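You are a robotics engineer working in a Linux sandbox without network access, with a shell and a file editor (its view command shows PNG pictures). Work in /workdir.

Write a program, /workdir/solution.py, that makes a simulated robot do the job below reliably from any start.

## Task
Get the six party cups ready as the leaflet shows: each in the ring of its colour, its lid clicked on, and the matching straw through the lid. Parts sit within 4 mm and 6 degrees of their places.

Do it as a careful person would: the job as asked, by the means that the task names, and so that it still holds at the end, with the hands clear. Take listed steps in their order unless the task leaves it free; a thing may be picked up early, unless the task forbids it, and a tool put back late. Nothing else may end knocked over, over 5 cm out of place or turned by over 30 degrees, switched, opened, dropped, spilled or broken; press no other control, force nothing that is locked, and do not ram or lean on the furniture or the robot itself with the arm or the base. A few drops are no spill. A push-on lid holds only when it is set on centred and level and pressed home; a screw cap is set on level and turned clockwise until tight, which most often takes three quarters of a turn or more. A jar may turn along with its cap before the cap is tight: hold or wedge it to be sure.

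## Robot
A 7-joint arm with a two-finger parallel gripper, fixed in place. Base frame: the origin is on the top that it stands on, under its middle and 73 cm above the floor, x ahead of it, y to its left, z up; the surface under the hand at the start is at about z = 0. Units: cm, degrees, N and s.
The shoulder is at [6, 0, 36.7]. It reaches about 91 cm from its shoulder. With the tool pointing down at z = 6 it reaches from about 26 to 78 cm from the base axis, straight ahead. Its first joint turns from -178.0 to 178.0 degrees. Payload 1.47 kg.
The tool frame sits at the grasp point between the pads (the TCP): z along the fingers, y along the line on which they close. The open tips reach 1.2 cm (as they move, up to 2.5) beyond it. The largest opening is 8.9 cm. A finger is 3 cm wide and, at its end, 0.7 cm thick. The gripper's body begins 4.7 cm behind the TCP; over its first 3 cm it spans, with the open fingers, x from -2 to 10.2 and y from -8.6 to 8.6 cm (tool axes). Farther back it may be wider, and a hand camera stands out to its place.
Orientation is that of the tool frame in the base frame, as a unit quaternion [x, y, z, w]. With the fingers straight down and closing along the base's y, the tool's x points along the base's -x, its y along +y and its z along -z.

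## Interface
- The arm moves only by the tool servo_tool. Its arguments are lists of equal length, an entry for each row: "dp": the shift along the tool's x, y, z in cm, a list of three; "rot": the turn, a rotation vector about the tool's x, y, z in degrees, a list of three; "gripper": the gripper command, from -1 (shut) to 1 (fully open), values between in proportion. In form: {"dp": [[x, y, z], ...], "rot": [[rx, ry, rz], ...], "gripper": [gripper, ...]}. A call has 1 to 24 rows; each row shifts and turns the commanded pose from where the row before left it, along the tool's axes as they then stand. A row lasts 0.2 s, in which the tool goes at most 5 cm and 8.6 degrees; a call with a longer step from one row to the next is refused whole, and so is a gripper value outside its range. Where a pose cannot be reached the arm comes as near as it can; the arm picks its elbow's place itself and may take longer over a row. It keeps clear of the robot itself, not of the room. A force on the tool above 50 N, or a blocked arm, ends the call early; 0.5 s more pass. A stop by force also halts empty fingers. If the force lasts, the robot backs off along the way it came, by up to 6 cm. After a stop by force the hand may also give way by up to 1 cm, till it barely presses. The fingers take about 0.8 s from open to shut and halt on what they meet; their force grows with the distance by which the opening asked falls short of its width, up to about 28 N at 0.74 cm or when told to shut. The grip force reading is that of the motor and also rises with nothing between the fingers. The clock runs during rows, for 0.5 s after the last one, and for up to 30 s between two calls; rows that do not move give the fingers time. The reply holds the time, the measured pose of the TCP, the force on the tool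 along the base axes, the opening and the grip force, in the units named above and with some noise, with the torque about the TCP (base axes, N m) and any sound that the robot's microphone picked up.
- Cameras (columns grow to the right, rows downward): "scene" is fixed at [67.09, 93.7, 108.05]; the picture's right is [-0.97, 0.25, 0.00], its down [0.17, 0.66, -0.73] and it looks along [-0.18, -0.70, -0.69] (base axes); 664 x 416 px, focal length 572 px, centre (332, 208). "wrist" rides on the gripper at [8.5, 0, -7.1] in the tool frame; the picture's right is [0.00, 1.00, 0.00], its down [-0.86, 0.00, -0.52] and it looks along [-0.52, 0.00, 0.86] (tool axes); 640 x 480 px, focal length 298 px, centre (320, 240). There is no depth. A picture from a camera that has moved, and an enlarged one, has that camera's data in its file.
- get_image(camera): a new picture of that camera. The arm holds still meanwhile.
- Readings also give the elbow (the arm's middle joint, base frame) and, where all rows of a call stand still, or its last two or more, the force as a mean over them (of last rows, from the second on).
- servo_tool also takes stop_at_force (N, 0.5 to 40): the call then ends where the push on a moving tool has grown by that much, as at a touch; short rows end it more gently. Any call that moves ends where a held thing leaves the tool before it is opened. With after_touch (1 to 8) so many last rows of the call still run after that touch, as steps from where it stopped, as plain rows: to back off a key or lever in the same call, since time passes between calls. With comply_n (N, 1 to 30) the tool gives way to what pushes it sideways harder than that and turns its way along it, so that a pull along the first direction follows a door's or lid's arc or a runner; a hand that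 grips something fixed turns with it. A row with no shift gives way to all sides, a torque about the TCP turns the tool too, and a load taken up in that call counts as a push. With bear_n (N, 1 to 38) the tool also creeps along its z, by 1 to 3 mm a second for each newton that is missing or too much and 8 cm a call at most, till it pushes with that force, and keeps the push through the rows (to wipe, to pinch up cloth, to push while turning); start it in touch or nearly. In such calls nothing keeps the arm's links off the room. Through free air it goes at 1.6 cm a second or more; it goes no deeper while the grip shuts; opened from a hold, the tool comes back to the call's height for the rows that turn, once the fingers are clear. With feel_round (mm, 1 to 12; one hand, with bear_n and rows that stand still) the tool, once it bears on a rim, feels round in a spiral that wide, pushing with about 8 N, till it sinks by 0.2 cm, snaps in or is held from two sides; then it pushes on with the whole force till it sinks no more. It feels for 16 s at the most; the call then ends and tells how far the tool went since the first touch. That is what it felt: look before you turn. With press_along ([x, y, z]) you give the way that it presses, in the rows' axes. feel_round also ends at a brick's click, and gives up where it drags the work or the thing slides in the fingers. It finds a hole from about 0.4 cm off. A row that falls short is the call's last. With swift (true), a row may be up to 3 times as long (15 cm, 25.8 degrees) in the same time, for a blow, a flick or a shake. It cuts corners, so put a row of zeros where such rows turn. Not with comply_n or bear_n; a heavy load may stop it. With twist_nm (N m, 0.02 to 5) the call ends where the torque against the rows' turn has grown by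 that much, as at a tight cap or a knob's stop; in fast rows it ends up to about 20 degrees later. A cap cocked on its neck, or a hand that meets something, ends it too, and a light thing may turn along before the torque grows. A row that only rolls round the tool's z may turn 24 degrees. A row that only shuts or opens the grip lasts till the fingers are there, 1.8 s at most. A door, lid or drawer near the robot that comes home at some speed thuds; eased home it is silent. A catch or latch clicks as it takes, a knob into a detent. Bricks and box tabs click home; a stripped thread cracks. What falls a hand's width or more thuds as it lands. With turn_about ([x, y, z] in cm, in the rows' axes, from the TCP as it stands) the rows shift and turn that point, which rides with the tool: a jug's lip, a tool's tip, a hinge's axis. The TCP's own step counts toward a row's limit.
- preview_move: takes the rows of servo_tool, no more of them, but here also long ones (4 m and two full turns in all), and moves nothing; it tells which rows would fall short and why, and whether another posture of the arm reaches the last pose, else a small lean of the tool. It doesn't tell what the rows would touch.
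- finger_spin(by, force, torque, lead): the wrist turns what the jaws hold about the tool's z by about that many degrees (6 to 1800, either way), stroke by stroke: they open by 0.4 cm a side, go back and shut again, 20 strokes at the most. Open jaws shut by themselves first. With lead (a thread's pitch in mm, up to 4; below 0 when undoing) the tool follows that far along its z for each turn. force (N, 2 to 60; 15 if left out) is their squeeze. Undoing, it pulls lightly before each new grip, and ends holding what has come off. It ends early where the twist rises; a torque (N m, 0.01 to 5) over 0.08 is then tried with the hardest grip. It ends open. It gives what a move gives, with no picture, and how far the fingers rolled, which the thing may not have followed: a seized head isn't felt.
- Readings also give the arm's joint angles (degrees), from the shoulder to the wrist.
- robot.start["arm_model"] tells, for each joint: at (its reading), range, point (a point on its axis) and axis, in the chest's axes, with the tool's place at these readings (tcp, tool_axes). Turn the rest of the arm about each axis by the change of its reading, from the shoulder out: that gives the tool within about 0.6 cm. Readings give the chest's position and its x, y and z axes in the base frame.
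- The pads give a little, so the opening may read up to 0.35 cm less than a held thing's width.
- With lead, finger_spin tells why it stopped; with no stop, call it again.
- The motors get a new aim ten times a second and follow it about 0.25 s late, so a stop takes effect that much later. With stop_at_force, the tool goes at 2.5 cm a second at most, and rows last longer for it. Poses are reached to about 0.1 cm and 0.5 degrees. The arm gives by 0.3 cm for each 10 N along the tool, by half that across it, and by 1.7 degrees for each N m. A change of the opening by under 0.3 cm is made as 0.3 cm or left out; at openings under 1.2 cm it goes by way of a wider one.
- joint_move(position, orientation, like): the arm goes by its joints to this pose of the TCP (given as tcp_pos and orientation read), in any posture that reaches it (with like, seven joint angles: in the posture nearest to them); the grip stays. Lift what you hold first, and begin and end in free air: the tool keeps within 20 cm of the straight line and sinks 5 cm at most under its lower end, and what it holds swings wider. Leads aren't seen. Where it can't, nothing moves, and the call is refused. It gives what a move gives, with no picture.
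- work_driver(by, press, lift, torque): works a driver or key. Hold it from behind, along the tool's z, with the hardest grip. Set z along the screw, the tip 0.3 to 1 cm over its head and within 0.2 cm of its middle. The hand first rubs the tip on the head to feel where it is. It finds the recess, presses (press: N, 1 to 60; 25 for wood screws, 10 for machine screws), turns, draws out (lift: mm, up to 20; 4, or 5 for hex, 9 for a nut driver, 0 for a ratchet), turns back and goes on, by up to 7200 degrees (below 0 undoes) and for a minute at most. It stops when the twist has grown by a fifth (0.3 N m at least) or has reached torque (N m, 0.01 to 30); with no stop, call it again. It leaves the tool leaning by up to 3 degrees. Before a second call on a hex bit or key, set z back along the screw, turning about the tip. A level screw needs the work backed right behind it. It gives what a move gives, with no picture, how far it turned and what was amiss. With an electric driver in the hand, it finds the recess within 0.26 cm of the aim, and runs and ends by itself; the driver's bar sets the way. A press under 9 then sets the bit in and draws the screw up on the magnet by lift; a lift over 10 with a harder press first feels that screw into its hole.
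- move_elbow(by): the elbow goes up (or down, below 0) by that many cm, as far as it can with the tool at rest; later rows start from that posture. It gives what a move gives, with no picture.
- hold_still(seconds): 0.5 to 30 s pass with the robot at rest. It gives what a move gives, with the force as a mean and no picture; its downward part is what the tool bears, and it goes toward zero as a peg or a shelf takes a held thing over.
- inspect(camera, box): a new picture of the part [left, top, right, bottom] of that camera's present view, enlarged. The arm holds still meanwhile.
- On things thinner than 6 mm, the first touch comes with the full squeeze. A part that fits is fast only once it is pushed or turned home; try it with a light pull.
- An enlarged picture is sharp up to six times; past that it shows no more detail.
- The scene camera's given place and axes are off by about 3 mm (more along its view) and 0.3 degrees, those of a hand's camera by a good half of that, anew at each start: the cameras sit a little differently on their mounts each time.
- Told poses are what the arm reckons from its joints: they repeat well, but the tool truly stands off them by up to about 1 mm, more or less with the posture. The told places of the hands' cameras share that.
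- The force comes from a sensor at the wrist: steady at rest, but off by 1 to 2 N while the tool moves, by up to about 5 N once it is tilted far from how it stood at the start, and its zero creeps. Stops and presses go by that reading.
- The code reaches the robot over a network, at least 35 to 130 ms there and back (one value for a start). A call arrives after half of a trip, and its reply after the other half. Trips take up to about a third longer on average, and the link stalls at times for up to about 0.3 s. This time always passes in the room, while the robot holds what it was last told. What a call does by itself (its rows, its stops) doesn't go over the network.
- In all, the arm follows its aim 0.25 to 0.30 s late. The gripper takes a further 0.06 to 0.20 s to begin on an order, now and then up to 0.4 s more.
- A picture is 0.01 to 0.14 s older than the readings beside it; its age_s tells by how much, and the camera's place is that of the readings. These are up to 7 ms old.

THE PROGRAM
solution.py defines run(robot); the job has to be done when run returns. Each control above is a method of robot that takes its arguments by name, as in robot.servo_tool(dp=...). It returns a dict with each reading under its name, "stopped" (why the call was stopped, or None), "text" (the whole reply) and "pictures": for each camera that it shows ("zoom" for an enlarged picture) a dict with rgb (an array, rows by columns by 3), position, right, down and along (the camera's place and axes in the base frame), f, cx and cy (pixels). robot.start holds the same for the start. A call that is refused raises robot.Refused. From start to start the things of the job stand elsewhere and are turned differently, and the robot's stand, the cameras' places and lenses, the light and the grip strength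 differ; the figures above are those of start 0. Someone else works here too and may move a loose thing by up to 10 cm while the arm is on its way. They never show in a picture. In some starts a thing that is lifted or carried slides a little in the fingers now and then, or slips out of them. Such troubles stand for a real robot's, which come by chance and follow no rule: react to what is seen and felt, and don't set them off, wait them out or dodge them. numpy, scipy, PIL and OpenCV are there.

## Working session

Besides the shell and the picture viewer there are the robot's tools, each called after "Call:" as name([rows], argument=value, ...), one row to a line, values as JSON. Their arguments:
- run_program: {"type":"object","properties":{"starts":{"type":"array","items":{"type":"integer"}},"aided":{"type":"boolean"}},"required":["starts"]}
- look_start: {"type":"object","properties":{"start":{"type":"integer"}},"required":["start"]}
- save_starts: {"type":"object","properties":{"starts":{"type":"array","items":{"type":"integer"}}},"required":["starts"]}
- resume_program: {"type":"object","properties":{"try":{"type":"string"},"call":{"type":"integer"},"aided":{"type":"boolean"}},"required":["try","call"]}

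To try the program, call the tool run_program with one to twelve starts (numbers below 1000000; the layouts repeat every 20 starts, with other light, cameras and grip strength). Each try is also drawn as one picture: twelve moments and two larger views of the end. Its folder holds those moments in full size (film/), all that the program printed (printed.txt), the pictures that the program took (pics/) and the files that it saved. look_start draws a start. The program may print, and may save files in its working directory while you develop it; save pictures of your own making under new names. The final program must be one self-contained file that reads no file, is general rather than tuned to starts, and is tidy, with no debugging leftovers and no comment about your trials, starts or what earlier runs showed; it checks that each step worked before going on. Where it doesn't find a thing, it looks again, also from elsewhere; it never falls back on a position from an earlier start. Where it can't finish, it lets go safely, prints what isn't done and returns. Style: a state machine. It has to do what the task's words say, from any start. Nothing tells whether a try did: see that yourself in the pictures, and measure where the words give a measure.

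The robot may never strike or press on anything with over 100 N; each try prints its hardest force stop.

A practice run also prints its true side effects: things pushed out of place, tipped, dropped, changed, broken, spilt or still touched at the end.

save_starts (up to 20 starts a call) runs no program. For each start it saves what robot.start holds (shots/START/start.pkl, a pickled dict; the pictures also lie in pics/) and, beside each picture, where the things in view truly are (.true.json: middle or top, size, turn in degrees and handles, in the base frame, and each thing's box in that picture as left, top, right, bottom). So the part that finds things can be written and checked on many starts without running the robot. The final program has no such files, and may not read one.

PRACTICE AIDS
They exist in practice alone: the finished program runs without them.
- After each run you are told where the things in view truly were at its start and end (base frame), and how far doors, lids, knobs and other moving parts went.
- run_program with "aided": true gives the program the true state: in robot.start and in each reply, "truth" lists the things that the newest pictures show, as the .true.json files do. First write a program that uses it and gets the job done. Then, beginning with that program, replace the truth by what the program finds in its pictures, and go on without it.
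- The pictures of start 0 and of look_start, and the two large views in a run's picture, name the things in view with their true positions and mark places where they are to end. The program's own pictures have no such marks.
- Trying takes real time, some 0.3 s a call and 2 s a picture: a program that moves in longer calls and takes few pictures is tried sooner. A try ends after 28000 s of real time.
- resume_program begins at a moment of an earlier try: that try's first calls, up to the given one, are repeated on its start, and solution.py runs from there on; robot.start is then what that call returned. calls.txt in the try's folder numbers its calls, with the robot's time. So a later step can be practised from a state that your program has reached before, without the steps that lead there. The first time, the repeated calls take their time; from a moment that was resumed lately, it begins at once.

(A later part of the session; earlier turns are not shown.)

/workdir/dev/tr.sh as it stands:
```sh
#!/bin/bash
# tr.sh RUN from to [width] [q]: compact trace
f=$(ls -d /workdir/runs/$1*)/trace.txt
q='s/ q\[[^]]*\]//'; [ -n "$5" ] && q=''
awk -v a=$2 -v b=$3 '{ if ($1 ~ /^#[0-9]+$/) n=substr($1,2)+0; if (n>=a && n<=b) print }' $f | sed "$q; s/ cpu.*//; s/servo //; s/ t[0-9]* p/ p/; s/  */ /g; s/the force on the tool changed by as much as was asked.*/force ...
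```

Call:
run_program(starts=[200,213,209], aided=true)

```text
start 200: the program ran to its end; ended at 4992 s after 3039 calls; force stops 0; side effects: none; picture: runs/026_start200/film.png
truly, at the start (base frame, cm): cup carrier middle [37.7, -2.4, 2.9], turned 148.0 degrees; party cup middle [50.6, 10.5, 4.9], turned -115.0 degrees; party straw middle [26.4, -34.2, 8.1], turned -138.0 degrees; party cup middle [52.1, 30.2, 4.6], turned 2.0 degrees; party straw middle [16.5, -43.0, 8.1], turned -138.0 degrees; party cup middle [73.8, 10.2, 4.9], turned 5.0 degrees; party straw middle [33.0, -28.4, 8.1], turned -138.0 degrees; party cup middle [42.8, 21.3, 4.6], turned -49.0 degrees; party straw middle [19.8, -40.1, 8.1], turned -138.0 degrees; party cup middle [73.0, 24.9, 4.6], turned 8.0 degrees; party straw middle [29.7, -31.3, 8.1], turned -138.0 degrees; party cup middle [67.5, 1.9, 4.9], turned 37.0 degrees; party straw middle [23.1, -37.2, 8.1], turned -138.0 degrees; cup lid middle [17.1, -13.0, 1.7], turned -138.0 degrees; cup lid middle [10.1, -19.3, 1.7], turned -138.0 degrees; cup lid middle [3.1, -25.5, 1.7], turned -138.0 degrees
truly, at the end (base frame, cm): cup carrier middle [37.7, -2.4, 2.9], turned 148.0 degrees; party cup middle [42.2, -10.4, 6.5], turned 103.0 degrees; party straw middle [42.3, -4.9, 6.2], turned -115.0 degrees; party cup middle [35.4, -6.2, 6.5], turned -46.0 degrees; party straw middle [35.3, -6.1, 10.1], turned -41.0 degrees; party cup middle [28.4, -1.8, 6.5], turned -110.0 degrees; party straw middle [28.4, -1.8, 10.1], turned 153.0 degrees; party cup middle [46.9, -3.3, 6.5], turned -69.0 degrees; party straw middle [19.8, -40.1, 8.1], turned -138.0 degrees; party cup middle [40.0, 1.1, 6.5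], turned -150.0 degrees; party straw middle [29.7, -31.3, 8.1], turned -138.0 degrees; party cup middle [32.9, 5.3, 6.5], turned 176.0 degrees; party straw middle [23.1, -37.1, 8.1], turned -138.0 degrees; cup lid middle [28.4, -1.8, 11.1], turned -113.0 degrees; cup lid middle [63.7, 11.1, 1.7], turned 97.0 degrees; cup lid middle [3.1, -25.5, 1.7], turned -138.0 degrees
stopped by the trouble limit

start 213: the program ran to its end; ended at 1719 s after 981 calls; force stops 0; side effects: none; picture: runs/026_start213/film.png
truly, at the start (base frame, cm): cup carrier middle [33.1, 12.4, 2.9], turned -91.0 degrees; party cup middle [17.9, 51.7, 4.9], turned 62.0 degrees; party straw middle [39.8, -16.8, 8.1], turned -94.0 degrees; party cup middle [24.7, 43.2, 4.9], turned -8.0 degrees; party straw middle [38.8, -29.9, 8.1], turned -94.0 degrees; party cup middle [31.5, 34.2, 4.9], turned -162.0 degrees; party straw middle [40.5, -8.0, 8.1], turned -94.0 degrees; party cup middle [18.4, 32.2, 4.9], turned 58.0 degrees; party straw middle [39.1, -25.5, 8.1], turned -94.0 degrees; party cup middle [41.4, 56.1, 4.9], turned -117.0 degrees; party straw middle [40.1, -12.4, 8.1], turned -94.0 degrees; party cup middle [38.8, 43.2, 4.9], turned 16.0 degrees; party straw middle [39.5, -21.2, 8.1], turned -94.0 degrees; cup lid middle [18.4, -7.9, 1.7], turned -94.0 degrees; cup lid middle [17.7, -17.3, 1.7], turned -94.0 degrees; cup lid middle [33.0, -9.0, 1.7], turned 35.0 degrees
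truly, at the end (base frame, cm): cup carrier middle [33.1, 12.4, 2.9], turned -91.0 degrees; party cup middle [44.1, 27.8, 2.9], turned 60.0 degrees; party cup middle [37.3, 12.4, 6.5], turned -9.0 degrees; party cup middle [37.3, 4.1, 6.5], turned 119.0 degrees; party cup middle [29.0, 20.7, 6.5], turned 57.0 degrees; party cup middle [28.8, 12.5, 6.5], turned 150.0 degrees; party cup middle [28.7, 4.1, 6.5], turned -29.0 degrees; cup lid middle [32.9, 8.3, 6.9], turned -68.0 degrees; cup lid middle [17.7, -17.3, 1.7], turned -94.0 degrees; cup lid middle [17.0, -26.6, 1.7], turned -94.0 degrees; cup lid middle [37.3, 4.1, 11.1], turned 179.0 degrees; cup lid middle [27.7, -18.0, 1.7], turned -94.0 degrees; cup lid middle [29.2, -30.7, 1.7], turned 38.0 degrees; party cup leaflet middle [59.8, 13.4, 13.3], turned -89.0 degrees; parts board middle [32.0, 43.5, 0.3], turned -90.0 degrees; parts board middle [27.7, -18.0, 2.1], turned -94.0 degrees
stopped by the trouble limit

start 209: the program ran to its end; ended at 1725 s after 981 calls; force stops 0; side effects: none; picture: runs/026_start209/film.png
truly, at the start (base frame, cm): cup carrier middle [37.5, -4.6, 2.9], turned -138.0 degrees; party cup middle [71.8, 3.5, 4.6], turned -179.0 degrees; party straw middle [27.4, -34.9, 8.1], turned -135.0 degrees; party cup middle [65.1, 22.9, 4.9], turned -71.0 degrees; party straw middle [18.0, -44.2, 8.1], turned -135.0 degrees; party cup middle [57.4, 7.9, 4.9], turned -40.0 degrees; party straw middle [33.6, -28.6, 8.1], turned -135.0 degrees; party cup middle [46.4, 20.8, 4.9], turned 84.0 degrees; party straw middle [21.1, -41.1, 8.1], turned -135.0 degrees; party cup middle [74.3, 18.2, 4.9], turned 1.0 degrees; party straw middle [30.5, -31.8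, 8.1], turned -135.0 degrees; party cup middle [53.1, 31.6, 4.6], turned 150.0 degrees; party straw middle [24.2, -38.0, 8.1], turned -135.0 degrees; cup lid middle [16.9, -14.2, 1.7], turned -135.0 degrees; cup lid middle [10.2, -20.9, 1.7], turned -135.0 degrees; cup lid middle [3.6, -27.5, 1.7], turned -135.0 degrees
truly, at the end (base frame, cm): cup carrier middle [37.5, -4.6, 2.9], turned -138.0 degrees; party cup middle [46.4, -2.3, 6.5], turned 64.0 degrees; party cup middle [40.3, -7.6, 6.5], turned -82.0 degrees; party cup middle [34.3, -13.3, 6.5], turned -12.0 degrees; party straw middle [33.6, -28.6, 8.1], turned -135.0 degrees; party cup middle [41.0, 4.0, 6.5], turned 44.0 degrees; party cup middle [34.9, -1.4, 6.5], turned 123.0 degrees; party straw middle [30.5, -31.8, 8.1], turned -135.0 degrees; party cup middle [28.6, -6.8, 6.5], turned 74.0 degrees; cup lid middle [34.5, -7.4, 6.9], turned 179.0 degrees; cup lid middle [10.2, -20.9, 1.7], turned -135.0 degrees; cup lid middle [3.6, -27.5, 1.7], turned -135.0 degrees; cup lid middle [34.3, -13.3, 11.1], turned -31.0 degrees; cup lid middle [17.3, -27.9, 1.7], turned -135.0 degrees; cup lid middle [12.4, -41.8, 1.7], turned -145.0 degrees; party cup leaflet middle [58.0, -25.4, 13.3], turned -135.0 degrees
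stopped by the trouble limit
```

```bash
cd /workdir; python3 dev/drops.py 026 300
```

```text
026_start200 cpu 717 | stopped by the trouble limit
                put t80
  red cup       #95 DROP z16, found z4 t159 s0.43 e3.5/t86, #109!there is no room to grasp cup, found z3 t86 s0.74 e0.2/t86, E90/5, put t86, found z3 t87 s0.84 e0.2/t87, G-45/3, OK
  purple cup    #193 DROP z5, found z2 t42 s0.41 e3.0/t86, #214!cup is not where it was, found z2 t86 s0.92 e0.1/t86, E120/4, put t86, found z3 t86 s0.81 e0.1/t86, G-45/2, OK
  blue cup      #307 DROP z12, found z5 t53 s0.67 e0.1/t53, G20/2, OK
  green cup     #363 DROP z8, found z2 t0 s0.52 e0.1/t0, G-5/2, OK
  yellow lid    #413 DROP z15, found z1 t1 s0.86 e0.1/t0, G-20/1, OK
  orange lid    #473 DROP z7, found z1 t0 s0.92 e?, G-15/1, OK
  red lid       #532 DROP z21, found z1 t1 s0.92 e?, G-25/4, OK
  purple lid    #601 DROP z18, found z3 t174 s0.80 e0.2/t180, E145/1, put t80, found z3 t176 s0.79 e0.3/t180, E145/1, put t80, found z3 t176 s0.80 e0.3/t180, E145/1, put t80, found z3 t175 s0.84 e0.3/t180, E145/1, put t80, found z3 t175 s0.82 e0.3/t180, E145/1, put t80, found z3 t175 s0.83 e0.3/t180, E145/1, put t8
  blue lid      found z3 t168 s0.89 e0.2/t180, E145/0, #1140!lid is not where it was, found z3 t177 s0.89 e0.2/t180, E145/0, put t80, found z3 t169 s0.88 e0.3/t180, E145/0, #1189!lid is not where it was, found z3 t177 s0.85 e0.2/t180, E145/0, put t80, found z3 t176 s0.82 e0.3/t180, E145/1, put t80, found z3 t169 s0
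  green lid     found z3 t176 s0.84 e0.3/t180, E145/1, put t80, found z3 t176 s0.81 e0.3/t180, E145/1, put t80, found z3 t176 s0.82 e0.3/t180, E145/1, put t80, found z3 t176 s0.81 e0.3/t180, E145/0, put t80, found z3 t176 s0.81 e0.3/t180, E145/0, put t80, found z3 t176 s0.81 e0.3/t180, E145/1, put t80, found z3 t17
  yellow straw  #2266 DROP z18, found z0 t90 s0.93 e0.1/t90, E-75g/6, #2335!fingers missed straw, E-75g/6, #2386!fingers missed straw, E-75g/6, put t90, found z0 t90 s0.87 e0.1/t90, E-75g/7, put t90, found z1 t90 s0.98 e0.1/t90, G-40g/7, #2539!fingers missed straw, G-40g/7, #2586!straw has left fingers, found z1 t9
  red straw     #2984 DROP z20, found z6 t91 s0.90 e0.1/t90, #2998!there is no room to grasp straw, found z7 t93 s0.87 e0.3/t90, #3012!there is no room to grasp straw, found z7 t92 s0.89 e0.2/t90, #3026!there is no room to grasp straw, found z6 t87 s0.88 e0.2/t90, #3039!there is no room to grasp straw
026_start209 cpu 424 | stopped by the trouble limit
  yellow cup    #52 DROP z9, found z3 t86 s0.87 e0.2/t86, E-90/1, put t86, found z3 t87 s0.81 e0.2/t86, G-55/3, OK
  purple cup    #217 DROP z13, found z2 t86 s0.96 e0.2/t86, G-55/6, OK
  blue cup      #298 DROP z14, found z1 t0 s0.62 e0.2/t0, G-10/1, OK
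  green cup     #354 DROP z3, found z1 t0 s0.59 e0.1/t0, G-5/1, OK
  yellow lid    #408 DROP z15, found z11 t1 s0.81 e?, G15/2, OK
  orange lid    #470 DROP z18, found z8 t178 s0.84 e0.1/t180, #488!there is no room to grasp lid, found z8 t178 s0.84 e0.1/t180, #503!there is no room to grasp lid, found z8 t177 s0.86 e0.1/t180, #517!there is no room to grasp lid, found z8 t176 s0.81 e0.1/t180, #535!there is no room to grasp lid, found z8 t178 s0.
  red lid       found z8 t179 s0.84 e0.1/t180, #703!there is no room to grasp lid, found z8 t178 s0.77 e0.1/t180, #716!there is no room to grasp lid, found z8 t178 s0.85 e0.1/t180, #729!there is no room to grasp lid, found z8 t178 s0.80 e0.1/t180, #744!there is no room to grasp lid, found z8 t176 s0.86 e0.1/t180, #
  purple lid    found z8 t178 s0.87 e0.1/t180, #924!there is no room to grasp lid, found z8 t178 s0.82 e0.1/t180, #938!there is no room to grasp lid, found z8 t178 s0.83 e0.1/t180, #953!there is no room to grasp lid, found z8 t178 s0.84 e0.1/t180, #967!there is no room to grasp lid, found z8 t178 s0.78 e0.1/t180, #
026_start213 cpu 395 | stopped by the trouble limit
  yellow cup    #51 DROP z10, found z6 t0 s0.81 e0.1/t0, G-10/0, OK
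  orange cup    #96 DROP z3, found z1 t0 s0.57 e0.1/t0, G-10/0, OK
  red cup       #175 DROP z11, found z3 t90 s0.89 e0.1/t90, #191!there is no room to grasp cup, found z3 t90 s0.86 e0.2/t90, #203!there is no room to grasp cup, found z3 t90 s0.82 e0.1/t90, #241!there is no room to grasp cup, found z3 t99 s0.51 e0.3/t90, E120/7, #266!fingers missed cup, #267!there is no room to gra
  purple cup    found red cup z3 t90 s0.77 e0.1/t90, G-10/0, OK
  blue cup      #515 DROP z5, found z1 t0 s0.58 e0.1/t0, G-10/1, OK
  green cup     #572 DROP z8, found z2 t1 s0.47 e0.1/t0, G-10/2, OK
  yellow lid    #625 DROP z15, found z1 t1 s0.91 e?, G-25/5, OK
  orange lid    #688 DROP z18, found z8 t178 s0.82 e0.1/t180, #705!there is no room to grasp lid, found z8 t178 s0.77 e0.1/t180, #720!there is no room to grasp lid, found z8 t178 s0.84 e0.2/t180, #736!there is no room to grasp lid, found z8 t178 s0.79 e0.1/t180, #751!there is no room to grasp lid, found z8 t178 s0.
  purple lid    found z8 t178 s0.79 e0.1/t180, #923!there is no room to grasp lid, found z8 t177 s0.84 e0.2/t180, #937!there is no room to grasp lid, found z8 t178 s0.79 e0.1/t180, #953!there is no room to grasp lid, found z8 t178 s0.82 e0.1/t180, #966!there is no room to grasp lid, found z8 t178 s0.77 e0.1/t180, #
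```

```bash
cd /workdir; for f in runs/*/trace.txt; do grep -n "left the tool" $f | grep -v "^.*!!" | while IFS=: read n rest; do echo "$f"; awk -v n=$n 'NR>=n-7 && NR<=n' $f | grep -E "servo" | tail -4 | sed 's/ q\[[^]]*\]//; s/servo //; s/  */ /g; s/F\[[^]]*\]//' | cut -c1-110; done; done; grep -l "left the tool" runs/*/calls.txt runs/*/printed.txt 2>/dev/null | head -20; ls runs/025_start218
```

```text
runs/011_start0/trace.txt
 #110 n2 t166 p[67.47 1.88 8.66]  g7.28/0.0 
 #111 n2 t168 p[67.48 1.89 8.69]  g5.56/7.7 
 #112 n6 t170 p[67.4 1.93 16.09]  g5.56/7.7 
 #114 n13 t172 p[49.42 4.22 18.41]  g5.24/0.0 stopped in row 6: the held thing left the tool; the commanded po
runs/011_start0/trace.txt
 #110 n2 t166 p[67.47 1.88 8.66]  g7.28/0.0 
 #111 n2 t168 p[67.48 1.89 8.69]  g5.56/7.7 
 #112 n6 t170 p[67.4 1.93 16.09]  g5.56/7.7 
 #114 n13 t172 p[49.42 4.22 18.41]  g5.24/0.0 stopped in row 6: the held thing left the tool; the commanded po
runs/024_start204/trace.txt
 #50 n2 t85 p[14.99 34.23 8.39]  g7.28/0.0 
 #51 n1 t87 p[14.99 34.24 8.41]  g5.61/7.8 
 #52 n6 t89 p[13.31 34.36 15.75]  g5.24/0.0 
 #54 n13 t90 p[13.34 34.37 16.06]  g5.24/0.0 stopped in row 1: the held thing left the tool; the commanded pos
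runs/025_start218/trace.txt
 #190 n12 t295 p[ 32.5 -48.69 4.23]  g4.30/0.1 
 #192 n2 t296 p[ 32.46 -48.57 4.15]  g4.30/0.0 
 #193 n1 t298 p[ 32.46 -48.57 4.15]  g2.80/27.8 
 #194 n6 t299 p[ 32.37 -48.63 10.86]  g0.00/22.6 stopped in row 5: the held thing left the tool; the commanded
runs/025_start218/trace.txt
 #368 n2 t544 p[ 21.06 -66.68 4.36]  g4.30/0.1 
 #369 n1 t545 p[ 21.07 -66.69 4.37]  g2.73/27.6 
 #370 n6 t547 p[ 21.02 -66.6 11.88]  g2.73/27.8 
 #372 n13 t550 p[ 22.14 -58.02 21.7 ]  g0.00/15.5 heard: thud | stopped in row 9: the held thing left the tool
runs/025_start219/trace.txt
 #71 n2 t114 p[67.14 29.37 8.75]  g7.25/0.1 
 #72 n1 t115 p[67.16 29.41 8.82]  g5.65/9.8 
 #73 n6 t117 p[67.13 29.38 16.24]  g5.65/10.5 
 #75 n12 t119 p[66.99 28.94 20.86]  g5.27/0.1 heard: thud | stopped in row 4: the held thing left the tool; th
runs/011_start0/printed.txt
calls.txt
film
film.png
looks.pkl
pics
printed.txt
solution.py
start.pkl
trace.txt
```

```bash
cd /workdir; dev/tr.sh 026_start200 2283 2600 130 | awk '/ g1\.[34]/{next} / n1 .* g0\./{c++; s=s" "$NF; next} {if(c){print "   pinches" s; c=0; s=""} print}' | grep -v "^ #.* n[0-9][0-9] \|move_" | cut -c1-170 | head -90
```

```text
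 locate yellow straw [ 23.58 -13.1 0.49] tilt 90.6 s0.93 err [ 0.05 -0.07 0. ] tt 90 True
 grasp yellow straw lean -75 at 7.0 grounded True errand True cost 6.03
== take ('straw', 'yellow')
 #2288 n4 p[ 31.27 -16.33 6.88] F[-0.6 -0.6 0.4] g2.55/0.1 
 locate yellow straw [ 23.58 -13.01 0.48] tilt 90.6 s0.90 err [0.05 0.02 0.01] tt 90 True
 #2291 n2 p[ 30.43 -15.19 3.35] F[-0.6 -1. 0.2] g2.55/0.0 
 #2292 n2 p[ 30.47 -15.1 3.35] F[-0.7 -0.8 0.2] g2.55/0.1 
 #2294 n4 p[ 30.51 -14.99 3.19] F[-0.8 -0.5 0.6] g2.55/0.1 
   pinches g0.73/0.1 g0.80/0.0 g0.84/0.1 g0.73/0.1 g0.80/0.1 g0.63/0.0 g0.66/0.1 g0.73/0.0 g0.66/0.1 g0.77/0.1 g0.73/0.0 g0.63/0.1 g0.73/0.1 g0.63/0.1 g0.66/0.1 g0.80/0.0
 #2335 n1 p[ 30.5 -15.05 3.21] F[-0.6 -0.9 0.3] g2.59/0.1 
!! trouble the fingers missed the yellow straw
== recover ('straw', 'yellow')
 #2336 n5 p[ 31.96 -17.19 9.75] F[-0.6 -0.9 0.2] g2.59/0.2 
== choose ('straw', 'yellow')
== approach ('straw', 'yellow')
 #2338 n2 p[ 32.06 -17.09 9.61] F[-0.6 -0.9 0.5] g2.59/0.1 
 locate yellow straw [ 23.58 -12.94 0.49] tilt 90.7 s0.95 err [ 0.05 0.08 -0. ] tt 90 True
 grasp yellow straw lean -75 at 7.0 grounded True errand True cost 6.03
== take ('straw', 'yellow')
 #2340 n4 p[ 31.27 -16.27 6.93] F[-0.8 -0.8 0.3] g2.59/0.0 
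 locate yellow straw [ 23.58 -13.01 0.47] tilt 90.5 s0.93 err [0.05 0.01 0. ] tt 90 True
 #2343 n2 p[ 30.51 -15.12 3.34] F[-0.6 -0.8 0.2] g2.59/0.0 
 #2345 n4 p[ 30.47 -15.11 3.3 ] F[-0.5 -0.7 0.2] g2.59/0.0 
   pinches g0.77/0.0 g0.77/0.2 g0.73/0.0 g0.66/0.1 g0.77/0.1 g0.73/0.1 g0.66/0.0 g0.77/0.0 g0.77/0.1 g0.66/0.0 g0.80/0.1 g0.77/0.0 g0.77/0.1 g0.73/0.0 g0.63/0.2 g0.66/0.1
 #2386 n1 p[ 30.48 -15.13 3.24] F[-0.4 -0.8 0.4] g2.59/0.1 
!! trouble the fingers missed the yellow straw
== recover ('straw', 'yellow')
 #2387 n5 p[ 31.95 -17.02 9.75] F[-0.4 -0.8 0.2] g2.59/0.1 
== choose ('straw', 'yellow')
== approach ('straw', 'yellow')
 #2389 n4 p[ 32.03 -17.11 9.65] F[-0.7 -0.7 0.3] g2.59/0.1 
 locate yellow straw [ 23.59 -12.98 0.48] tilt 90.6 s0.94 err [0.06 0.04 0. ] tt 90 True
 grasp yellow straw lean -75 at 7.0 grounded True errand True cost 6.17
== take ('straw', 'yellow')
 #2391 n4 p[ 31.26 -16.33 6.88] F[-0.4 -0.8 0.2] g2.59/0.1 
 #2392 n2 p[ 31.39 -16.21 6.86] F[-0.5 -0.9 0.3] g2.59/0.0 
 locate yellow straw [ 23.57 -13. 0.46] tilt 90.4 s0.92 err [0.05 0.02 0. ] tt 90 True
 #2395 n2 p[ 30.55 -15.11 3.31] F[-0.5 -0.6 0.3] g2.59/0.0 
 #2397 n4 p[ 30.44 -15.1 3.2 ] F[-0.5 -0.8 0.4] g2.59/0.0 
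   pinches g0.77/0.0 g0.77/0.1 g0.73/0.1 g0.63/0.1 g0.73/0.1 g0.63/0.1 g0.66/0.0 g0.77/0.1 g0.73/0.1 g0.80/0.1 g0.63/0.7
 #2420 n6 p[ 32.13 -17.27 10.24] F[-0.8 -0.7 0.3] g0.63/0.0 
== put_down ('straw', 'yellow')
 #2422 n9 p[ 23.56 -19.63 11.24] F[-0.5 -0.8 0.2] g0.63/0.1 
 #2425 n1 p[ 23.61 -19.53 3.53] F[-0.9 0.2 2.3] g2.62/0.1 
 #2426 n5 p[ 23.61 -19.53 11.04] F[-0.6 -0.6 0.3] g2.62/0.1 
 put at yellow straw [ 16.41 -20.26 1. ] tilt 90.0 s0.92 [0.97 0.24 0. ]
== choose ('straw', 'yellow')
== search ('straw', 'yellow')
 found yellow straw [ 23.54 -13.14 0.42] tilt 90.5 s0.87 [ 0.98 -0.18 -0.01] err [ 0.01 -0.11 -0.04] tt 90
== choose ('straw', 'yellow')
== approach ('straw', 'yellow')
 locate yellow straw [ 23.57 -12.99 0.41] tilt 90.4 s0.97 err [ 0.04 0.01 -0.04] tt 90 True
 grasp yellow straw lean -75 at 7.0 grounded True errand True cost 7.19
== take ('straw', 'yellow')
 #2451 n4 p[ 31.39 -15.4 7. ] F[-0.7 -0.8 0.5] g2.62/0.1 
 locate yellow straw [ 23.56 -12.99 0.4 ] tilt 90.3 s0.92 err [ 0.04 0.02 -0.04] tt 90 True
 #2454 n2 p[ 30.54 -14.85 3.38] F[-0.8 -0.6 0.5] g2.62/0.0 
 #2455 n2 p[ 30.56 -14.75 3.41] F[-0.7 -0.6 0.4] g2.62/0.0 
 #2457 n4 p[ 30.47 -14.62 3.12] F[-0.8 -0.6 0.5] g2.62/0.0 
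   pinches g0.88/0.0 g0.77/0.4 g0.73/0.8
 #2464 n6 p[ 33.09 -16.52 9.84] F[-0.9 -0.6 0.1] g0.73/0.7 
== put_down ('straw', 'yellow')
 #2473 n1 p[ 24.41 -19.2 3.57] F[-1. 0.2 2.3] g2.62/0.0 
 #2474 n5 p[ 24.36 -19.19 11.05] F[-0.6 -0.5 0.4] g2.59/0.0 
 put at yellow straw [ 30.98 -16.69 1. ] tilt 90.0 s0.92 [-0.97 -0.24 -0. ]
== choose ('straw', 'yellow')
== search ('straw', 'yellow')
 found yellow straw [ 30.9 -16.71 0.93] tilt 89.9 s0.98 [-0.97 -0.23 0. ] err [-0.1 0.05 -0.05] tt 90
== choose ('straw', 'yellow')
== approach ('straw', 'yellow')
 locate yellow straw [ 31.02 -16.71 0.92] tilt 89.8 s0.98 err [ 0.03 0.03 -0.05] tt 90 True
 grasp yellow straw lean -40 at 14.7 grounded True errand False cost 6.75
== take ('straw', 'yellow')
 #2493 n4 p[ 13.61 -22.19 6.02] F[-0.6 -0.3 0.5] g2.59/0.1 
 locate yellow straw [ 30.99 -16.75 0.91] tilt 89.7 s1.00 err [-0. -0.02 -0.05] tt 90 True
 #2496 n2 p[ 16.31 -21.08 3.74] F[-1.1 -1. 3.8] g2.59/0.1 
 #2498 n4 p[ 16.21 -20.98 3.84] F[-0.7 -0.3 0.3] g2.59/0.2 
   pinches g0.84/0.0 g0.84/0.1 g0.73/0.0 g0.63/0.1 g0.73/0.0 g0.63/0.1 g0.73/0.2 g0.63/0.1 g0.73/0.0 g0.63/0.0 g0.73/0.0 g0.63/0.1 g0.73/0.1 g0.63/0.0 g0.66/0.1 g0.77/0.0
 #2539 n1 p[ 16.26 -21.01 3.83] F[-0.6 -0.2 0.2] g2.62/0.0 
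!! trouble the fingers missed the yellow straw
== recover ('straw', 'yellow')
 #2540 n5 p[ 11.53 -23.34 7.94] F[-0.6 -0.2 0.2] g2.62/0.0 
== choose ('straw', 'yellow')
== approach ('straw', 'yellow')
 locate yellow straw [ 31.03 -16.94 0.91] tilt 89.7 s0.96 err [ 0. 0.04 -0.05] tt 90 True
 grasp yellow straw lean -40 at 14.7 grounded True errand False cost 6.94
== take ('straw', 'yellow')
 #2545 n4 p[ 13.57 -22.1 6.07] F[-0.7 -0.4 0.4] g2.62/0.1 
 locate yellow straw [ 31.02 -16.99 0.95] tilt 89.9 s0.98 err [-0. 0.01 -0.05] tt 90 True
 #2548 n2 p[ 16.28 -20.94 3.72] F[ 0.6 -1.3 2.8] g2.62/0.4 
```

```bash
cd /workdir; ls; wc -l src/*.py; cat build.sh; cat src/a_head.py src/b_view.py
```

```text
__pycache__
build.sh
dev
pics
runs
shots
solution.py
src
src_w3
src_w5
start0
view
   213 src/a_head.py
   324 src/b_view.py
   434 src/c_parts.py
   377 src/d_plan.py
   127 src/e_scene.py
   141 src/f_hand.py
   444 src/g_job.py
    94 src/z_debug.py
  2154 total
#!/bin/bash
cd /workdir
if [ "$1" = final ]; then cat src/[a-h]_*.py > solution.py; else cat src/[a-h]_*.py src/z_debug.py > solution.py; fi
python3 -m py_compile solution.py && wc -l solution.py
"""Party cup set: six cups into their rings, six lids clicked on, six straws through the lids.

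Things are found by fitting their known shapes to pictures of the wrist camera, whose mount is
calibrated on the carrier's rings. Grasps and routes are checked against a model of the hand, the
arm and all that was seen. A state machine takes the leaflet's steps in order and checks each one.
Units: cm, degrees, N; base frame unless said otherwise.
"""
from collections import Counter
from contextlib import suppress
from dataclasses import dataclass
from itertools import combinations

import cv2
import numpy as np
from scipy.optimize import linear_sum_assignment
from scipy.spatial.transform import Rotation

# The set. Heights of a part are measured from its foot along its axis.
KINDS = ("cup", "lid", "straw")
COLOURS = ("yellow", "orange", "red", "purple", "blue", "green")
HUES = {"red": (-14, 11), "orange": (15, 33), "yellow": (40, 68),
        "green": (95, 170), "blue": (195, 235), "purple": (248, 305)}
SATURATION = {"red": 0.52, "orange": 0.62, "yellow": 0.53, "green": 0.33, "blue": 0.40, "purple": 0.30}
SLOTS = {"red": (-8.2, 4.2), "orange": (0.0, 4.2), "yellow": (8.2, 4.2),
         "green": (-8.2, -4.2), "blue": (0.0, -4.2), "purple": (8.2, -4.2)}
MAT_TOP = 0.6
CARRIER_HALF, CARRIER_TOP, CARRIER_FLOOR = (13.5, 8.8), 5.8, 2.2
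RING_INNER, RING_OUTER = 2.65, 3.6
CUP_HEIGHT, CUP_RIM, CUP_FOOT, CUP_WALL = 8.5, 2.9, 2.26, 0.16
CUP_FLOOR = (2.19, 0.4)
LID_RADIUS, LID_DISC, LID_HEIGHT, HUB_RADIUS = 3.16, 0.945, 2.245, 1.4
LID_PROFILE = np.array([(3.0, 0.0), (LID_RADIUS, 0.0), (LID_RADIUS, 0.69), (3.045, LID_DISC), (HUB_RADIUS, LID_DISC),
                        (HUB_RADIUS, 2.14), (1.3, LID_HEIGHT), (0.675, LID_HEIGHT), (0.47, 2.04)])
STRAW_LENGTH, STRAW_RADIUS, STRAW_BORE = 15.0, 0.4, 0.33
RACK_TOP, RACK_PITCH = 4.1, 4.4
RIM_LEVEL, LID_RESTING, LID_SEATED, STRAW_SEATED = 10.7, 10.1, 9.97, 2.6
LEAFLET_WIDTH, LEAFLET_HEIGHT, LEAFLET_SLOPE = 42.0, 29.7, 60.0

# The robot.
SHOULDER = np.array([6.0, 0.0, 36.7])
FULL_GAP, PALM = 8.9, -4.7
CAMERA_AT = np.array([8.5, 0.0, -7.1])
LINE_OF_SIGHT = np.array([-0.36, 0.0, 0.933])

# Handling: how much a slanted grasp is disliked, the slants at which a held straw's tip is in view, how
# far short of a grasp the hand stops to look, the openings tried on a straw, and the score of a part seen.
LEAN_PRICE = {"cup": 0.35, "lid": 0.9, "straw": 0.5}
STRAW_LEANS = (-50, 20)
STANDOFF = 7.5
PINCHES = (0.8, 0.78, 0.76, 0.74, 0.74) + (0.72,) * 7 + (0.7,) * 8
CONVINCING = {"cup": 0.35, "lid": 0.55, "straw": 0.4}

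EX, EY, EZ = np.eye(3)
TOOL_DOWN = np.diag([1.0, -1.0, -1.0])


class Trouble(Exception):
    """A step that did not go as it should."""


# ---------------------------------------------------------------- geometry

def unit(v):
    v = np.asarray(v, float)
    return v / np.maximum(np.linalg.norm(v, axis=-1, keepdims=True), 1e-12)


def turn(rotvec):
    """Matrix of a rotation vector in degrees."""
    return Rotation.from_rotvec(np.asarray(rotvec, float), degrees=True).as_matrix()


def turn_of(matrix):
    return Rotation.from_matrix(matrix).as_rotvec(degrees=True)


def angle_between(a, b):
    return float(np.degrees(np.arccos(np.clip(unit(a) @ unit(b), -1, 1))))


def align(a, b):
    """The least rotation that takes direction a to direction b."""
    normal = np.cross(a, b)
    if np.linalg.norm(normal) < 1e-9:
        normal = across(a)[0]
    return turn(unit(normal) * angle_between(a, b))


def across(axis):
    """Two unit vectors square to the axis and to each other."""
    first = unit(np.cross(axis, EY if abs(axis[1]) < 0.8 else EX))
    return first, np.cross(axis, first)


def wrap(degrees):
    return (degrees + 180.0) % 360.0 - 180.0


def heading(degrees):
    return np.array([np.cos(np.radians(degrees)), np.sin(np.radians(degrees)), 0.0])


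def bearing(point):
    """Direction of a point as seen from the arm's first axis."""
    return float(np.degrees(np.arctan2(point[1] - SHOULDER[1], point[0] - SHOULDER[0])))


def reach(point):
    return float(np.hypot(point[0] - SHOULDER[0], point[1] - SHOULDER[1]))


def apart(a, b):
    """Distance seen from above."""
    return float(np.hypot(a[0] - b[0], a[1] - b[1]))


def tool_axes(yaw, lean):
    """Fingers down and the camera on the side of yaw; lean swings the fingers to that side."""
    return turn(np.multiply.outer(yaw, EZ)) @ turn(np.multiply.outer(lean, -EY)) @ TOOL_DOWN


def tip_reach(gap):
    """How far the finger tips lie beyond the TCP; the fingers swing on 5.5 cm links."""
    return np.sqrt(5.5 ** 2 - (gap / 2 - 0.9) ** 2) - 3.0


@dataclass
class Pose:
    """A place and the axes there; or a stack of these."""
    p: np.ndarray
    R: np.ndarray

    def to_base(self, points):
        return np.asarray(points) @ self.R.T + self.p

    def to_local(self, points):
        return (np.asarray(points) - self.p) @ self.R

    def moved(self, shift):
        return Pose(self.p + shift, self.R)

    def backed(self, distance):
        return self.moved(-distance * self.R[..., 2])

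    def __getitem__(self, index):
        return Pose(self.p[index], self.R[index])


@dataclass(eq=False)
class Part:
    """A cup, lid or straw: the middle of its foot, its axis, and how well a picture bore it out."""
    kind: str
    colour: str
    foot: np.ndarray
    axis: np.ndarray
    score: float = 0.0

    def at(self, height):
        return self.foot + np.multiply.outer(height, self.axis)

    @property
    def name(self):
        return f"{self.colour} {self.kind}" if self.colour else self.kind

    @property
    def length(self):
        return {"cup": CUP_HEIGHT, "lid": LID_HEIGHT, "straw": STRAW_LENGTH}[self.kind]

    @property
    def middle(self):
        return self.at(self.length / 2)

    @property
    def top(self):
        return self.at(self.length)

    @property
    def tilt(self):
        return angle_between(self.axis, EZ)

    @property
    def fallen(self):
        return self.tilt > 25

    def placed(self, foot, axis):
        return Part(self.kind, self.colour, np.asarray(foot, float), unit(axis), self.score)

    def swung(self, point, rotvec):
        R = turn(rotvec)
        return self.placed(point + R @ (self.foot - point), R @ self.axis)

    def flipped(self):
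        return self.placed(self.top, -self.axis)

    def seen_from(self, pose):
        return self.placed(pose.to_local(self.foot), self.axis @ pose.R)

    def carried_by(self, pose):
        return self.placed(pose.to_base(self.foot), pose.R @ self.axis)


@dataclass
class Fixture:
    """The carrier, the rack or the leaflet: where it stands and how it is turned."""
    centre: np.ndarray
    yaw: float
    score: float = 0.0

    def at(self, x, y, z):
        return np.r_[self.centre[:2], z] + x * heading(self.yaw) + y * heading(self.yaw + 90)

    def slot(self, colour, z=CARRIER_TOP):
        return self.at(*SLOTS[colour], z)


# ---------------------------------------------------------------- pictures

def ramp(x, low, high):
    return np.clip((x - low) / (high - low), 0, 1)


def sample(image, uv, outside=0.0):
    """Bilinear values of an image at picture coordinates of any shape."""
    flat = np.nan_to_num(uv.reshape(-1, 2) - 0.5).clip(-1e4, 1e4).astype(np.float32)
    count = len(flat)
    grid = np.zeros((max(-(-count // 1024), 1) * 1024, 2), np.float32)
    grid[:count] = flat
    values = cv2.remap(image, grid.reshape(-1, 1024, 2), None, cv2.INTER_LINEAR,
                       borderMode=cv2.BORDER_CONSTANT, borderValue=outside)
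    return values.reshape(-1, *image.shape[2:])[:count].reshape(uv.shape[:-1] + image.shape[2:])


def box_corners(xs, ys, zs):
    return np.array([[x, y, z] for x in xs for y in ys for z in zs], float)


def hand_hulls(gap):
    """Convex pieces of the hand that the wrist camera can see, in the tool frame."""
    tip, half = tip_reach(gap), gap / 2
    pieces = [box_corners((-2, 2.1), (-5.2, 5.2), (-6.5, -4.6))]
    for side in (1, -1):
        pad = box_corners((-1.55, 1.55), (side * half, side * (half + 0.8)), (tip - 4.0, tip))
        joint = box_corners((-1.6, 1.6), (side * half, side * (half + 2.1)), (tip - 5.4, tip - 3.7))
        links = box_corners((-1.6, 1.6), (side * min(half, 1.3), side * (half + 4.0)), (-6.5, tip - 6.0))
        pieces += [np.vstack([pad, joint[joint[:, 2] > tip - 4] * [0.6, 1, 1]]), np.vstack([joint, links])]
    return pieces


def shade_of(hsv, name, paleness=1.0):
    """How surely each pixel has one of the set's colours, or is "grey", from 0 to 1."""
    hue, saturation = hsv[..., 0], hsv[..., 1] * paleness
    if name == "grey":
        return 1 - ramp(saturation, 0.22, 0.34)
    low, high = HUES[name]
    off = np.abs(wrap(hue - (low + high) / 2)) - (high - low) / 2
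    return (1 - ramp(off, -2, 3)) * ramp(saturation, SATURATION[name] - 0.06, SATURATION[name] + 0.06)


def told_pose(picture):
    axes = np.column_stack([picture[key] for key in ("right", "down", "along")])
    return Pose(np.asarray(picture["position"], float), Rotation.from_matrix(axes).as_matrix())


class Camera:
    """What is learnt about the wrist camera: its colour cast and how it sits on its mount."""

    def __init__(self):
        self.gains = np.ones(3, np.float32)
        self.mount = np.zeros(6)

    def balance(self, pictures):
        """Find the greys, as the cluster of colours nearest to neutral, and make them neutral."""
        pixels = np.vstack([p["rgb"][::4, ::4].reshape(-1, 3) for p in pictures]).astype(float)
        pixels = pixels[(pixels.min(1) > 45) & (pixels.max(1) < 250)]
        tint = np.log(pixels[:, [0, 2]] / pixels[:, [1]])
        grey = np.zeros(2)
        for radius in (0.26, 0.22, 0.18, 0.14, 0.12, 0.12):
            near = np.linalg.norm(tint - grey, axis=1) < radius
            if near.any():
                grey = tint[near].mean(0)
        self.gains = np.exp([-grey[0], 0.0, -grey[1]]).astype(np.float32)


class View:
    """A wrist picture with its camera's pose, the tool's pose and a mask of what the hand hides."""

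    def __init__(self, picture, tool, gap, camera):
        self.tool = tool
        self.f, self.centre = picture["f"], np.array([picture["cx"], picture["cy"]])
        self.told = told_pose(picture)
        self.remount(camera.mount)
        self.rgb = picture["rgb"].astype(np.float32) * camera.gains / 255
        self.tone = np.sqrt(cv2.GaussianBlur(self.rgb, (0, 0), 0.7))
        self.hsv = cv2.cvtColor(cv2.GaussianBlur(self.rgb, (0, 0), 0.8), cv2.COLOR_RGB2HSV)
        self.maps = {}
        hand = self.outline([self.tool.to_base(hull) for hull in hand_hulls(gap)])
        margin = 2 * int(self.f / 100) + 1
        self.free = 1 - cv2.dilate(hand, np.ones((margin, margin), np.uint8)).astype(np.float32)

    def remount(self, mount):
        self.eye = Pose(self.told.to_base(mount[:3]), self.told.R @ turn(mount[3:]))

    def project(self, points):
        local = self.eye.to_local(points)
        return self.centre + self.f * local[..., :2] / np.maximum(local[..., 2:], 0.5)

    def ray(self, uv):
        return self.eye.R @ np.r_[(np.asarray(uv) - self.centre) / self.f, 1.0]

    def on_level(self, uv, z):
        """The point at height z that shows at these picture coordinates."""
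        ray = self.ray(uv)
        return self.eye.p + ray * (z - self.eye.p[2]) / min(ray[2], -1e-3)

    def scale(self, point):
        """Pixels per cm at a point."""
        return self.f / max(self.eye.to_local(point)[2], 0.5)

    def sees(self, points):
        return sample(self.free, self.project(points)) > 0.99

    def outline(self, hulls):
        """A mask of the convex hulls of some sets of points."""
        mask = np.zeros(self.rgb.shape[:2], np.uint8)
        for hull in hulls:
            uv = np.int32((self.project(hull).clip(-4000, 4000) - 0.5) * 8)
            cv2.fillConvexPoly(mask, cv2.convexHull(uv), 1, shift=3)
        return mask

    def shade(self, name):
        if name not in self.maps:
            self.maps[name] = shade_of(self.hsv, name) * ramp(self.hsv[..., 2], 0.03, 0.06)
        return self.maps[name]

    def streaks(self, colour, width):
        """What has a colour and is narrower than this many pixels."""
        return cv2.morphologyEx(self.shade(colour), cv2.MORPH_TOPHAT, disc_kernel(width / 2))


def disc_kernel(radius):
    size = 2 * max(int(round(radius)), 1) + 1
    return cv2.getStructuringElement(cv2.MORPH_ELLIPSE, (size, size))


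def level_grid(centre, half, step, z):
    """Points of a level square; rows run along y and columns along x."""
    ticks = np.arange(-half, half + step / 2, step)
    x, y = np.meshgrid(centre[0] + ticks, centre[1] + ticks)
    return np.stack([x, y, np.full_like(x, z)], -1)


def annulus(inner, outer, step):
    ticks = np.arange(-round(outer / step), round(outer / step) + 1) * step
    radius = np.hypot(*np.meshgrid(ticks, ticks))
    kernel = ((radius >= inner) & (radius <= outer)).astype(np.float32)
    return kernel / kernel.sum()


def shifted(image, shift):
    """The value that lies this many cells away, for each cell of a map."""
    return cv2.warpAffine(image, np.float32([[1, 0, -shift[0]], [0, 1, -shift[1]]]), image.shape[::-1])


def convolve(image, kernel):
    return cv2.filter2D(image, -1, kernel, borderType=cv2.BORDER_CONSTANT)


# ---------------------------------------------------------------- fitting shapes to edges

@dataclass
class Edge:
    """Points on one edge of a shape, with the direction in which each leads off the shape.

    The shape's side of the edge should have the colour inside; where it has not, as on a glossy wall
    seen at a slant, the edge counts with the weight pale. A rising edge gets brighter off the shape.
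    """
    points: np.ndarray
    along: np.ndarray
    off: np.ndarray
    shown: np.ndarray
    inside: str = None
    outside_differs: bool = False
    contrast: float = 0.06
    pale: float = 0.0
    rising: bool = False


def circle(centre, axis, radius, count):
    """Points of a circle with their tangents and outward directions."""
    first, second = across(axis)
    angles = np.arange(count)[:, None] * 2 * np.pi / count
    radial = np.cos(angles) * first + np.sin(angles) * second
    return centre + radius * radial, np.cross(axis, radial), radial


def find_edge(view, edge, span):
    """Search across an edge for the step in the picture: its place, the way across and a weight."""
    uv = view.project(edge.points)
    along = unit(view.project(edge.points + 0.02 * edge.along) - uv)
    normal = along[:, ::-1] * [1, -1]
    normal *= np.where(np.sum(normal * (view.project(edge.points + 0.02 * edge.off) - uv), 1) < 0, -1, 1)[:, None]
    offsets = np.arange(-span - 3, span + 3.1, 0.5)
    probes = uv[:, None] + offsets[:, None] * normal[:, None]
    tone = sum(sample(view.tone, probes + side * along[:, None]) for side in (-1, 0, 1)) / 3
    step = np.linalg.norm(tone[:, 8:-4] - tone[:, 4:-8], axis=2)
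    gate = np.ones_like(step)
    if edge.rising:
        gate *= np.sum(tone[:, 8:-4] - tone[:, 4:-8], axis=2) > 0
    if edge.inside:
        shade = sample(view.shade(edge.inside), probes)
        gate *= edge.pale + (1 - edge.pale) * np.maximum(shade[:, 2:-10], shade[:, :-12])
        if edge.outside_differs:
            gate *= 1 - 0.7 * np.minimum(shade[:, 10:-2], shade[:, 12:])
    offsets = offsets[6:-6]
    rows = np.arange(len(uv))
    peaks = (step[:, 1:-1] >= step[:, :-2]) & (step[:, 1:-1] > step[:, 2:])
    merit = peaks * (np.sqrt(step) * gate * (1 - 0.5 * (offsets / span) ** 2))[:, 1:-1]
    best = merit.argmax(1) + 1
    left, middle, right = (step[rows, best + k] for k in (-1, 0, 1))
    offset = offsets[best] + 0.25 * (right - left) / np.maximum(2 * middle - left - right, 1e-6)
    usable = edge.shown & (sample(view.free, probes[:, [4, -5]]).min(1) > 0.99)
    weight = usable * peaks[rows, best - 1] * gate[rows, best] * ramp(middle / edge.contrast, 0.25, 1.0)
    return uv + offset.clip(-span, span)[:, None] * normal, normal, weight, usable


def fit_edges(views, shape, start, spread, spans, visible=None, pixel=0.5, enough=0.25):
    """Fit shape(x, view), a list of edges, to pictures, with a prior of this spread round start.

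    Returns x and the share of the visible edge points that the pictures bear out; that share is
    lowered if fewer than enough of one picture's points are visible.
    """
    start, spread = np.asarray(start, float), np.asarray(spread, float)
    x = start.copy()

    def misses(at, found):
        gaps = []
        for view, (targets, normals) in zip(views, found):
            points = np.vstack([edge.points for edge in shape(at, view)])
            gaps.append(np.sum((view.project(points) - targets) * normals, 1))
        return np.concatenate(gaps)

    for span in spans:
        hits = [[np.concatenate(column) for column in zip(*(find_edge(view, e, span) for e in (visible or shape)(x, view)))]
                for view in views]
        found = [hit[:2] for hit in hits]
        weight, usable = (np.concatenate([hit[k] for hit in hits]) for k in (2, 3))
        miss = misses(x, found)
        slopes = np.column_stack([(misses(x + 1e-3 * e, found) - miss) / 1e-3 for e in np.eye(len(x))])
        change = np.zeros(len(x))
        for width in np.geomspace(span / 2, max(span / 6, pixel), 5):
            w = weight / (1 + ((miss + slopes @ change) / width) ** 2) ** 2 / max(span / 3, 2 * pixel) ** 2
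            normal = slopes.T @ (w[:, None] * slopes) + np.diag(spread ** -2.0)
            change = -np.linalg.solve(normal, slopes.T @ (w * miss) + (x - start) / spread ** 2)
        x = x + change
    borne = weight * (np.abs(miss + slopes @ change) < 2.5 * pixel)
    return x, float(borne.sum() / max(usable.sum(), enough * len(usable) / len(views), 1))


def hidden_by(view, points, parts):
    """Which points lie behind one of these cups or lids, as the camera sees them."""
    hidden = np.zeros(len(points), bool)
    lines = points - view.eye.p
    for part in parts:
        low, high = {"cup": (CUP_FOOT, CUP_RIM), "lid": (LID_RADIUS, LID_RADIUS),
                     "straw": (STRAW_RADIUS, STRAW_RADIUS)}[part.kind]
        length = LID_DISC if part.kind == "lid" else part.length
        for share in np.linspace(0, 1, {"cup": 9, "lid": 2, "straw": 30}[part.kind]):
            centre = part.at(share * length) - view.eye.p
            facing = lines @ part.axis
            way = (centre @ part.axis) / np.where(np.abs(facing) < 1e-6, 1e-6, facing)
            off = np.linalg.norm(way[:, None] * lines - centre, axis=1)
            hidden |= (way > 0) & (way < 0.995) & (off < low + share * (high - low) + 0.15)
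    return hidden


# ---------------------------------------------------------------- the carrier

def ring_edges(carrier, view, parts):
    edges = []
    for colour in COLOURS:
        centre = carrier.slot(colour)
        filled = any(part.kind == "cup" and apart(part.foot, centre) < 1 for part in parts)
        for radius, sense in ((RING_OUTER, 1), (RING_INNER, -1))[:1 if filled else 2]:
            points, along, radial = circle(centre, EZ, radius, 36)
            edges.append(Edge(points, along, sense * radial, ~hidden_by(view, points, parts), colour, True, 0.08))
    return edges


def fit_carrier(views, guess, parts=(), spans=(6, 3, 2)):
    """Refine the carrier's pose; parts may hide it, and those that stand in it move with it."""
    def at(x):
        return Fixture(x[:2], x[2])

    def shape(x, view):
        return ring_edges(at(x), view, parts)

    x, score = fit_edges(views, shape, np.r_[guess.centre[:2], guess.yaw], (2, 2, 10), spans)
    return Fixture(x[:2], x[2], score)


def search_carrier(views, centre, half, step=0.5):
    """The pose at which the pattern of coloured rings shows best in the pictures."""
    grid = level_grid(centre, half, step, CARRIER_TOP)
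    band, beyond = annulus(RING_INNER + 0.1, RING_OUTER - 0.1, step), annulus(RING_OUTER + 0.3, RING_OUTER + 1.1, step)
    uvs = [view.project(grid) for view in views]
    frees = [sample(view.free, uv) * ramp(view.eye.p[2] / np.linalg.norm(grid - view.eye.p, axis=2), 0.45, 0.7)
             for view, uv in zip(views, uvs)]
    seen = sum(frees)
    rings = {}
    for colour in COLOURS:
        shade = sum(sample(view.shade(colour), uv) * free for view, uv, free in zip(views, uvs, frees))
        shade = (shade / np.maximum(seen, 0.5)).astype(np.float32)
        rings[colour] = np.sqrt(np.maximum(convolve(shade, band) - convolve(shade, beyond), 0))
    best = Fixture(np.asarray(centre[:2], float), 0.0)
    for yaw in range(-180, 180, 3):
        total = 0
        for colour in COLOURS:
            total = total + shifted(rings[colour], Fixture(np.zeros(2), yaw).slot(colour) / step)
        peak = np.unravel_index(total.argmax(), total.shape)
        if total[peak] / 6 > best.score:
            best = Fixture(grid[peak][:2], float(yaw), float(total[peak] / 6))
    return best


def calibrate(views, carrier, camera):
    """Find the camera's mount from pictures of the rings taken from several sides."""
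    def shape(x, view):
        view.remount(x[3:])
        return ring_edges(Fixture(x[:2], x[2]), view, ())

    start = np.r_[carrier.centre[:2], carrier.yaw, np.zeros(6)]
    x, score = fit_edges(views, shape, start, (2, 2, 10) + (0.2,) * 3 + (0.25,) * 3, (8, 6, 4, 2, 2))
    for view in views:
        view.remount(x[3:])
    if score > 0.6:
        camera.mount = x[3:]
    return Fixture(x[:2], x[2], score)
```

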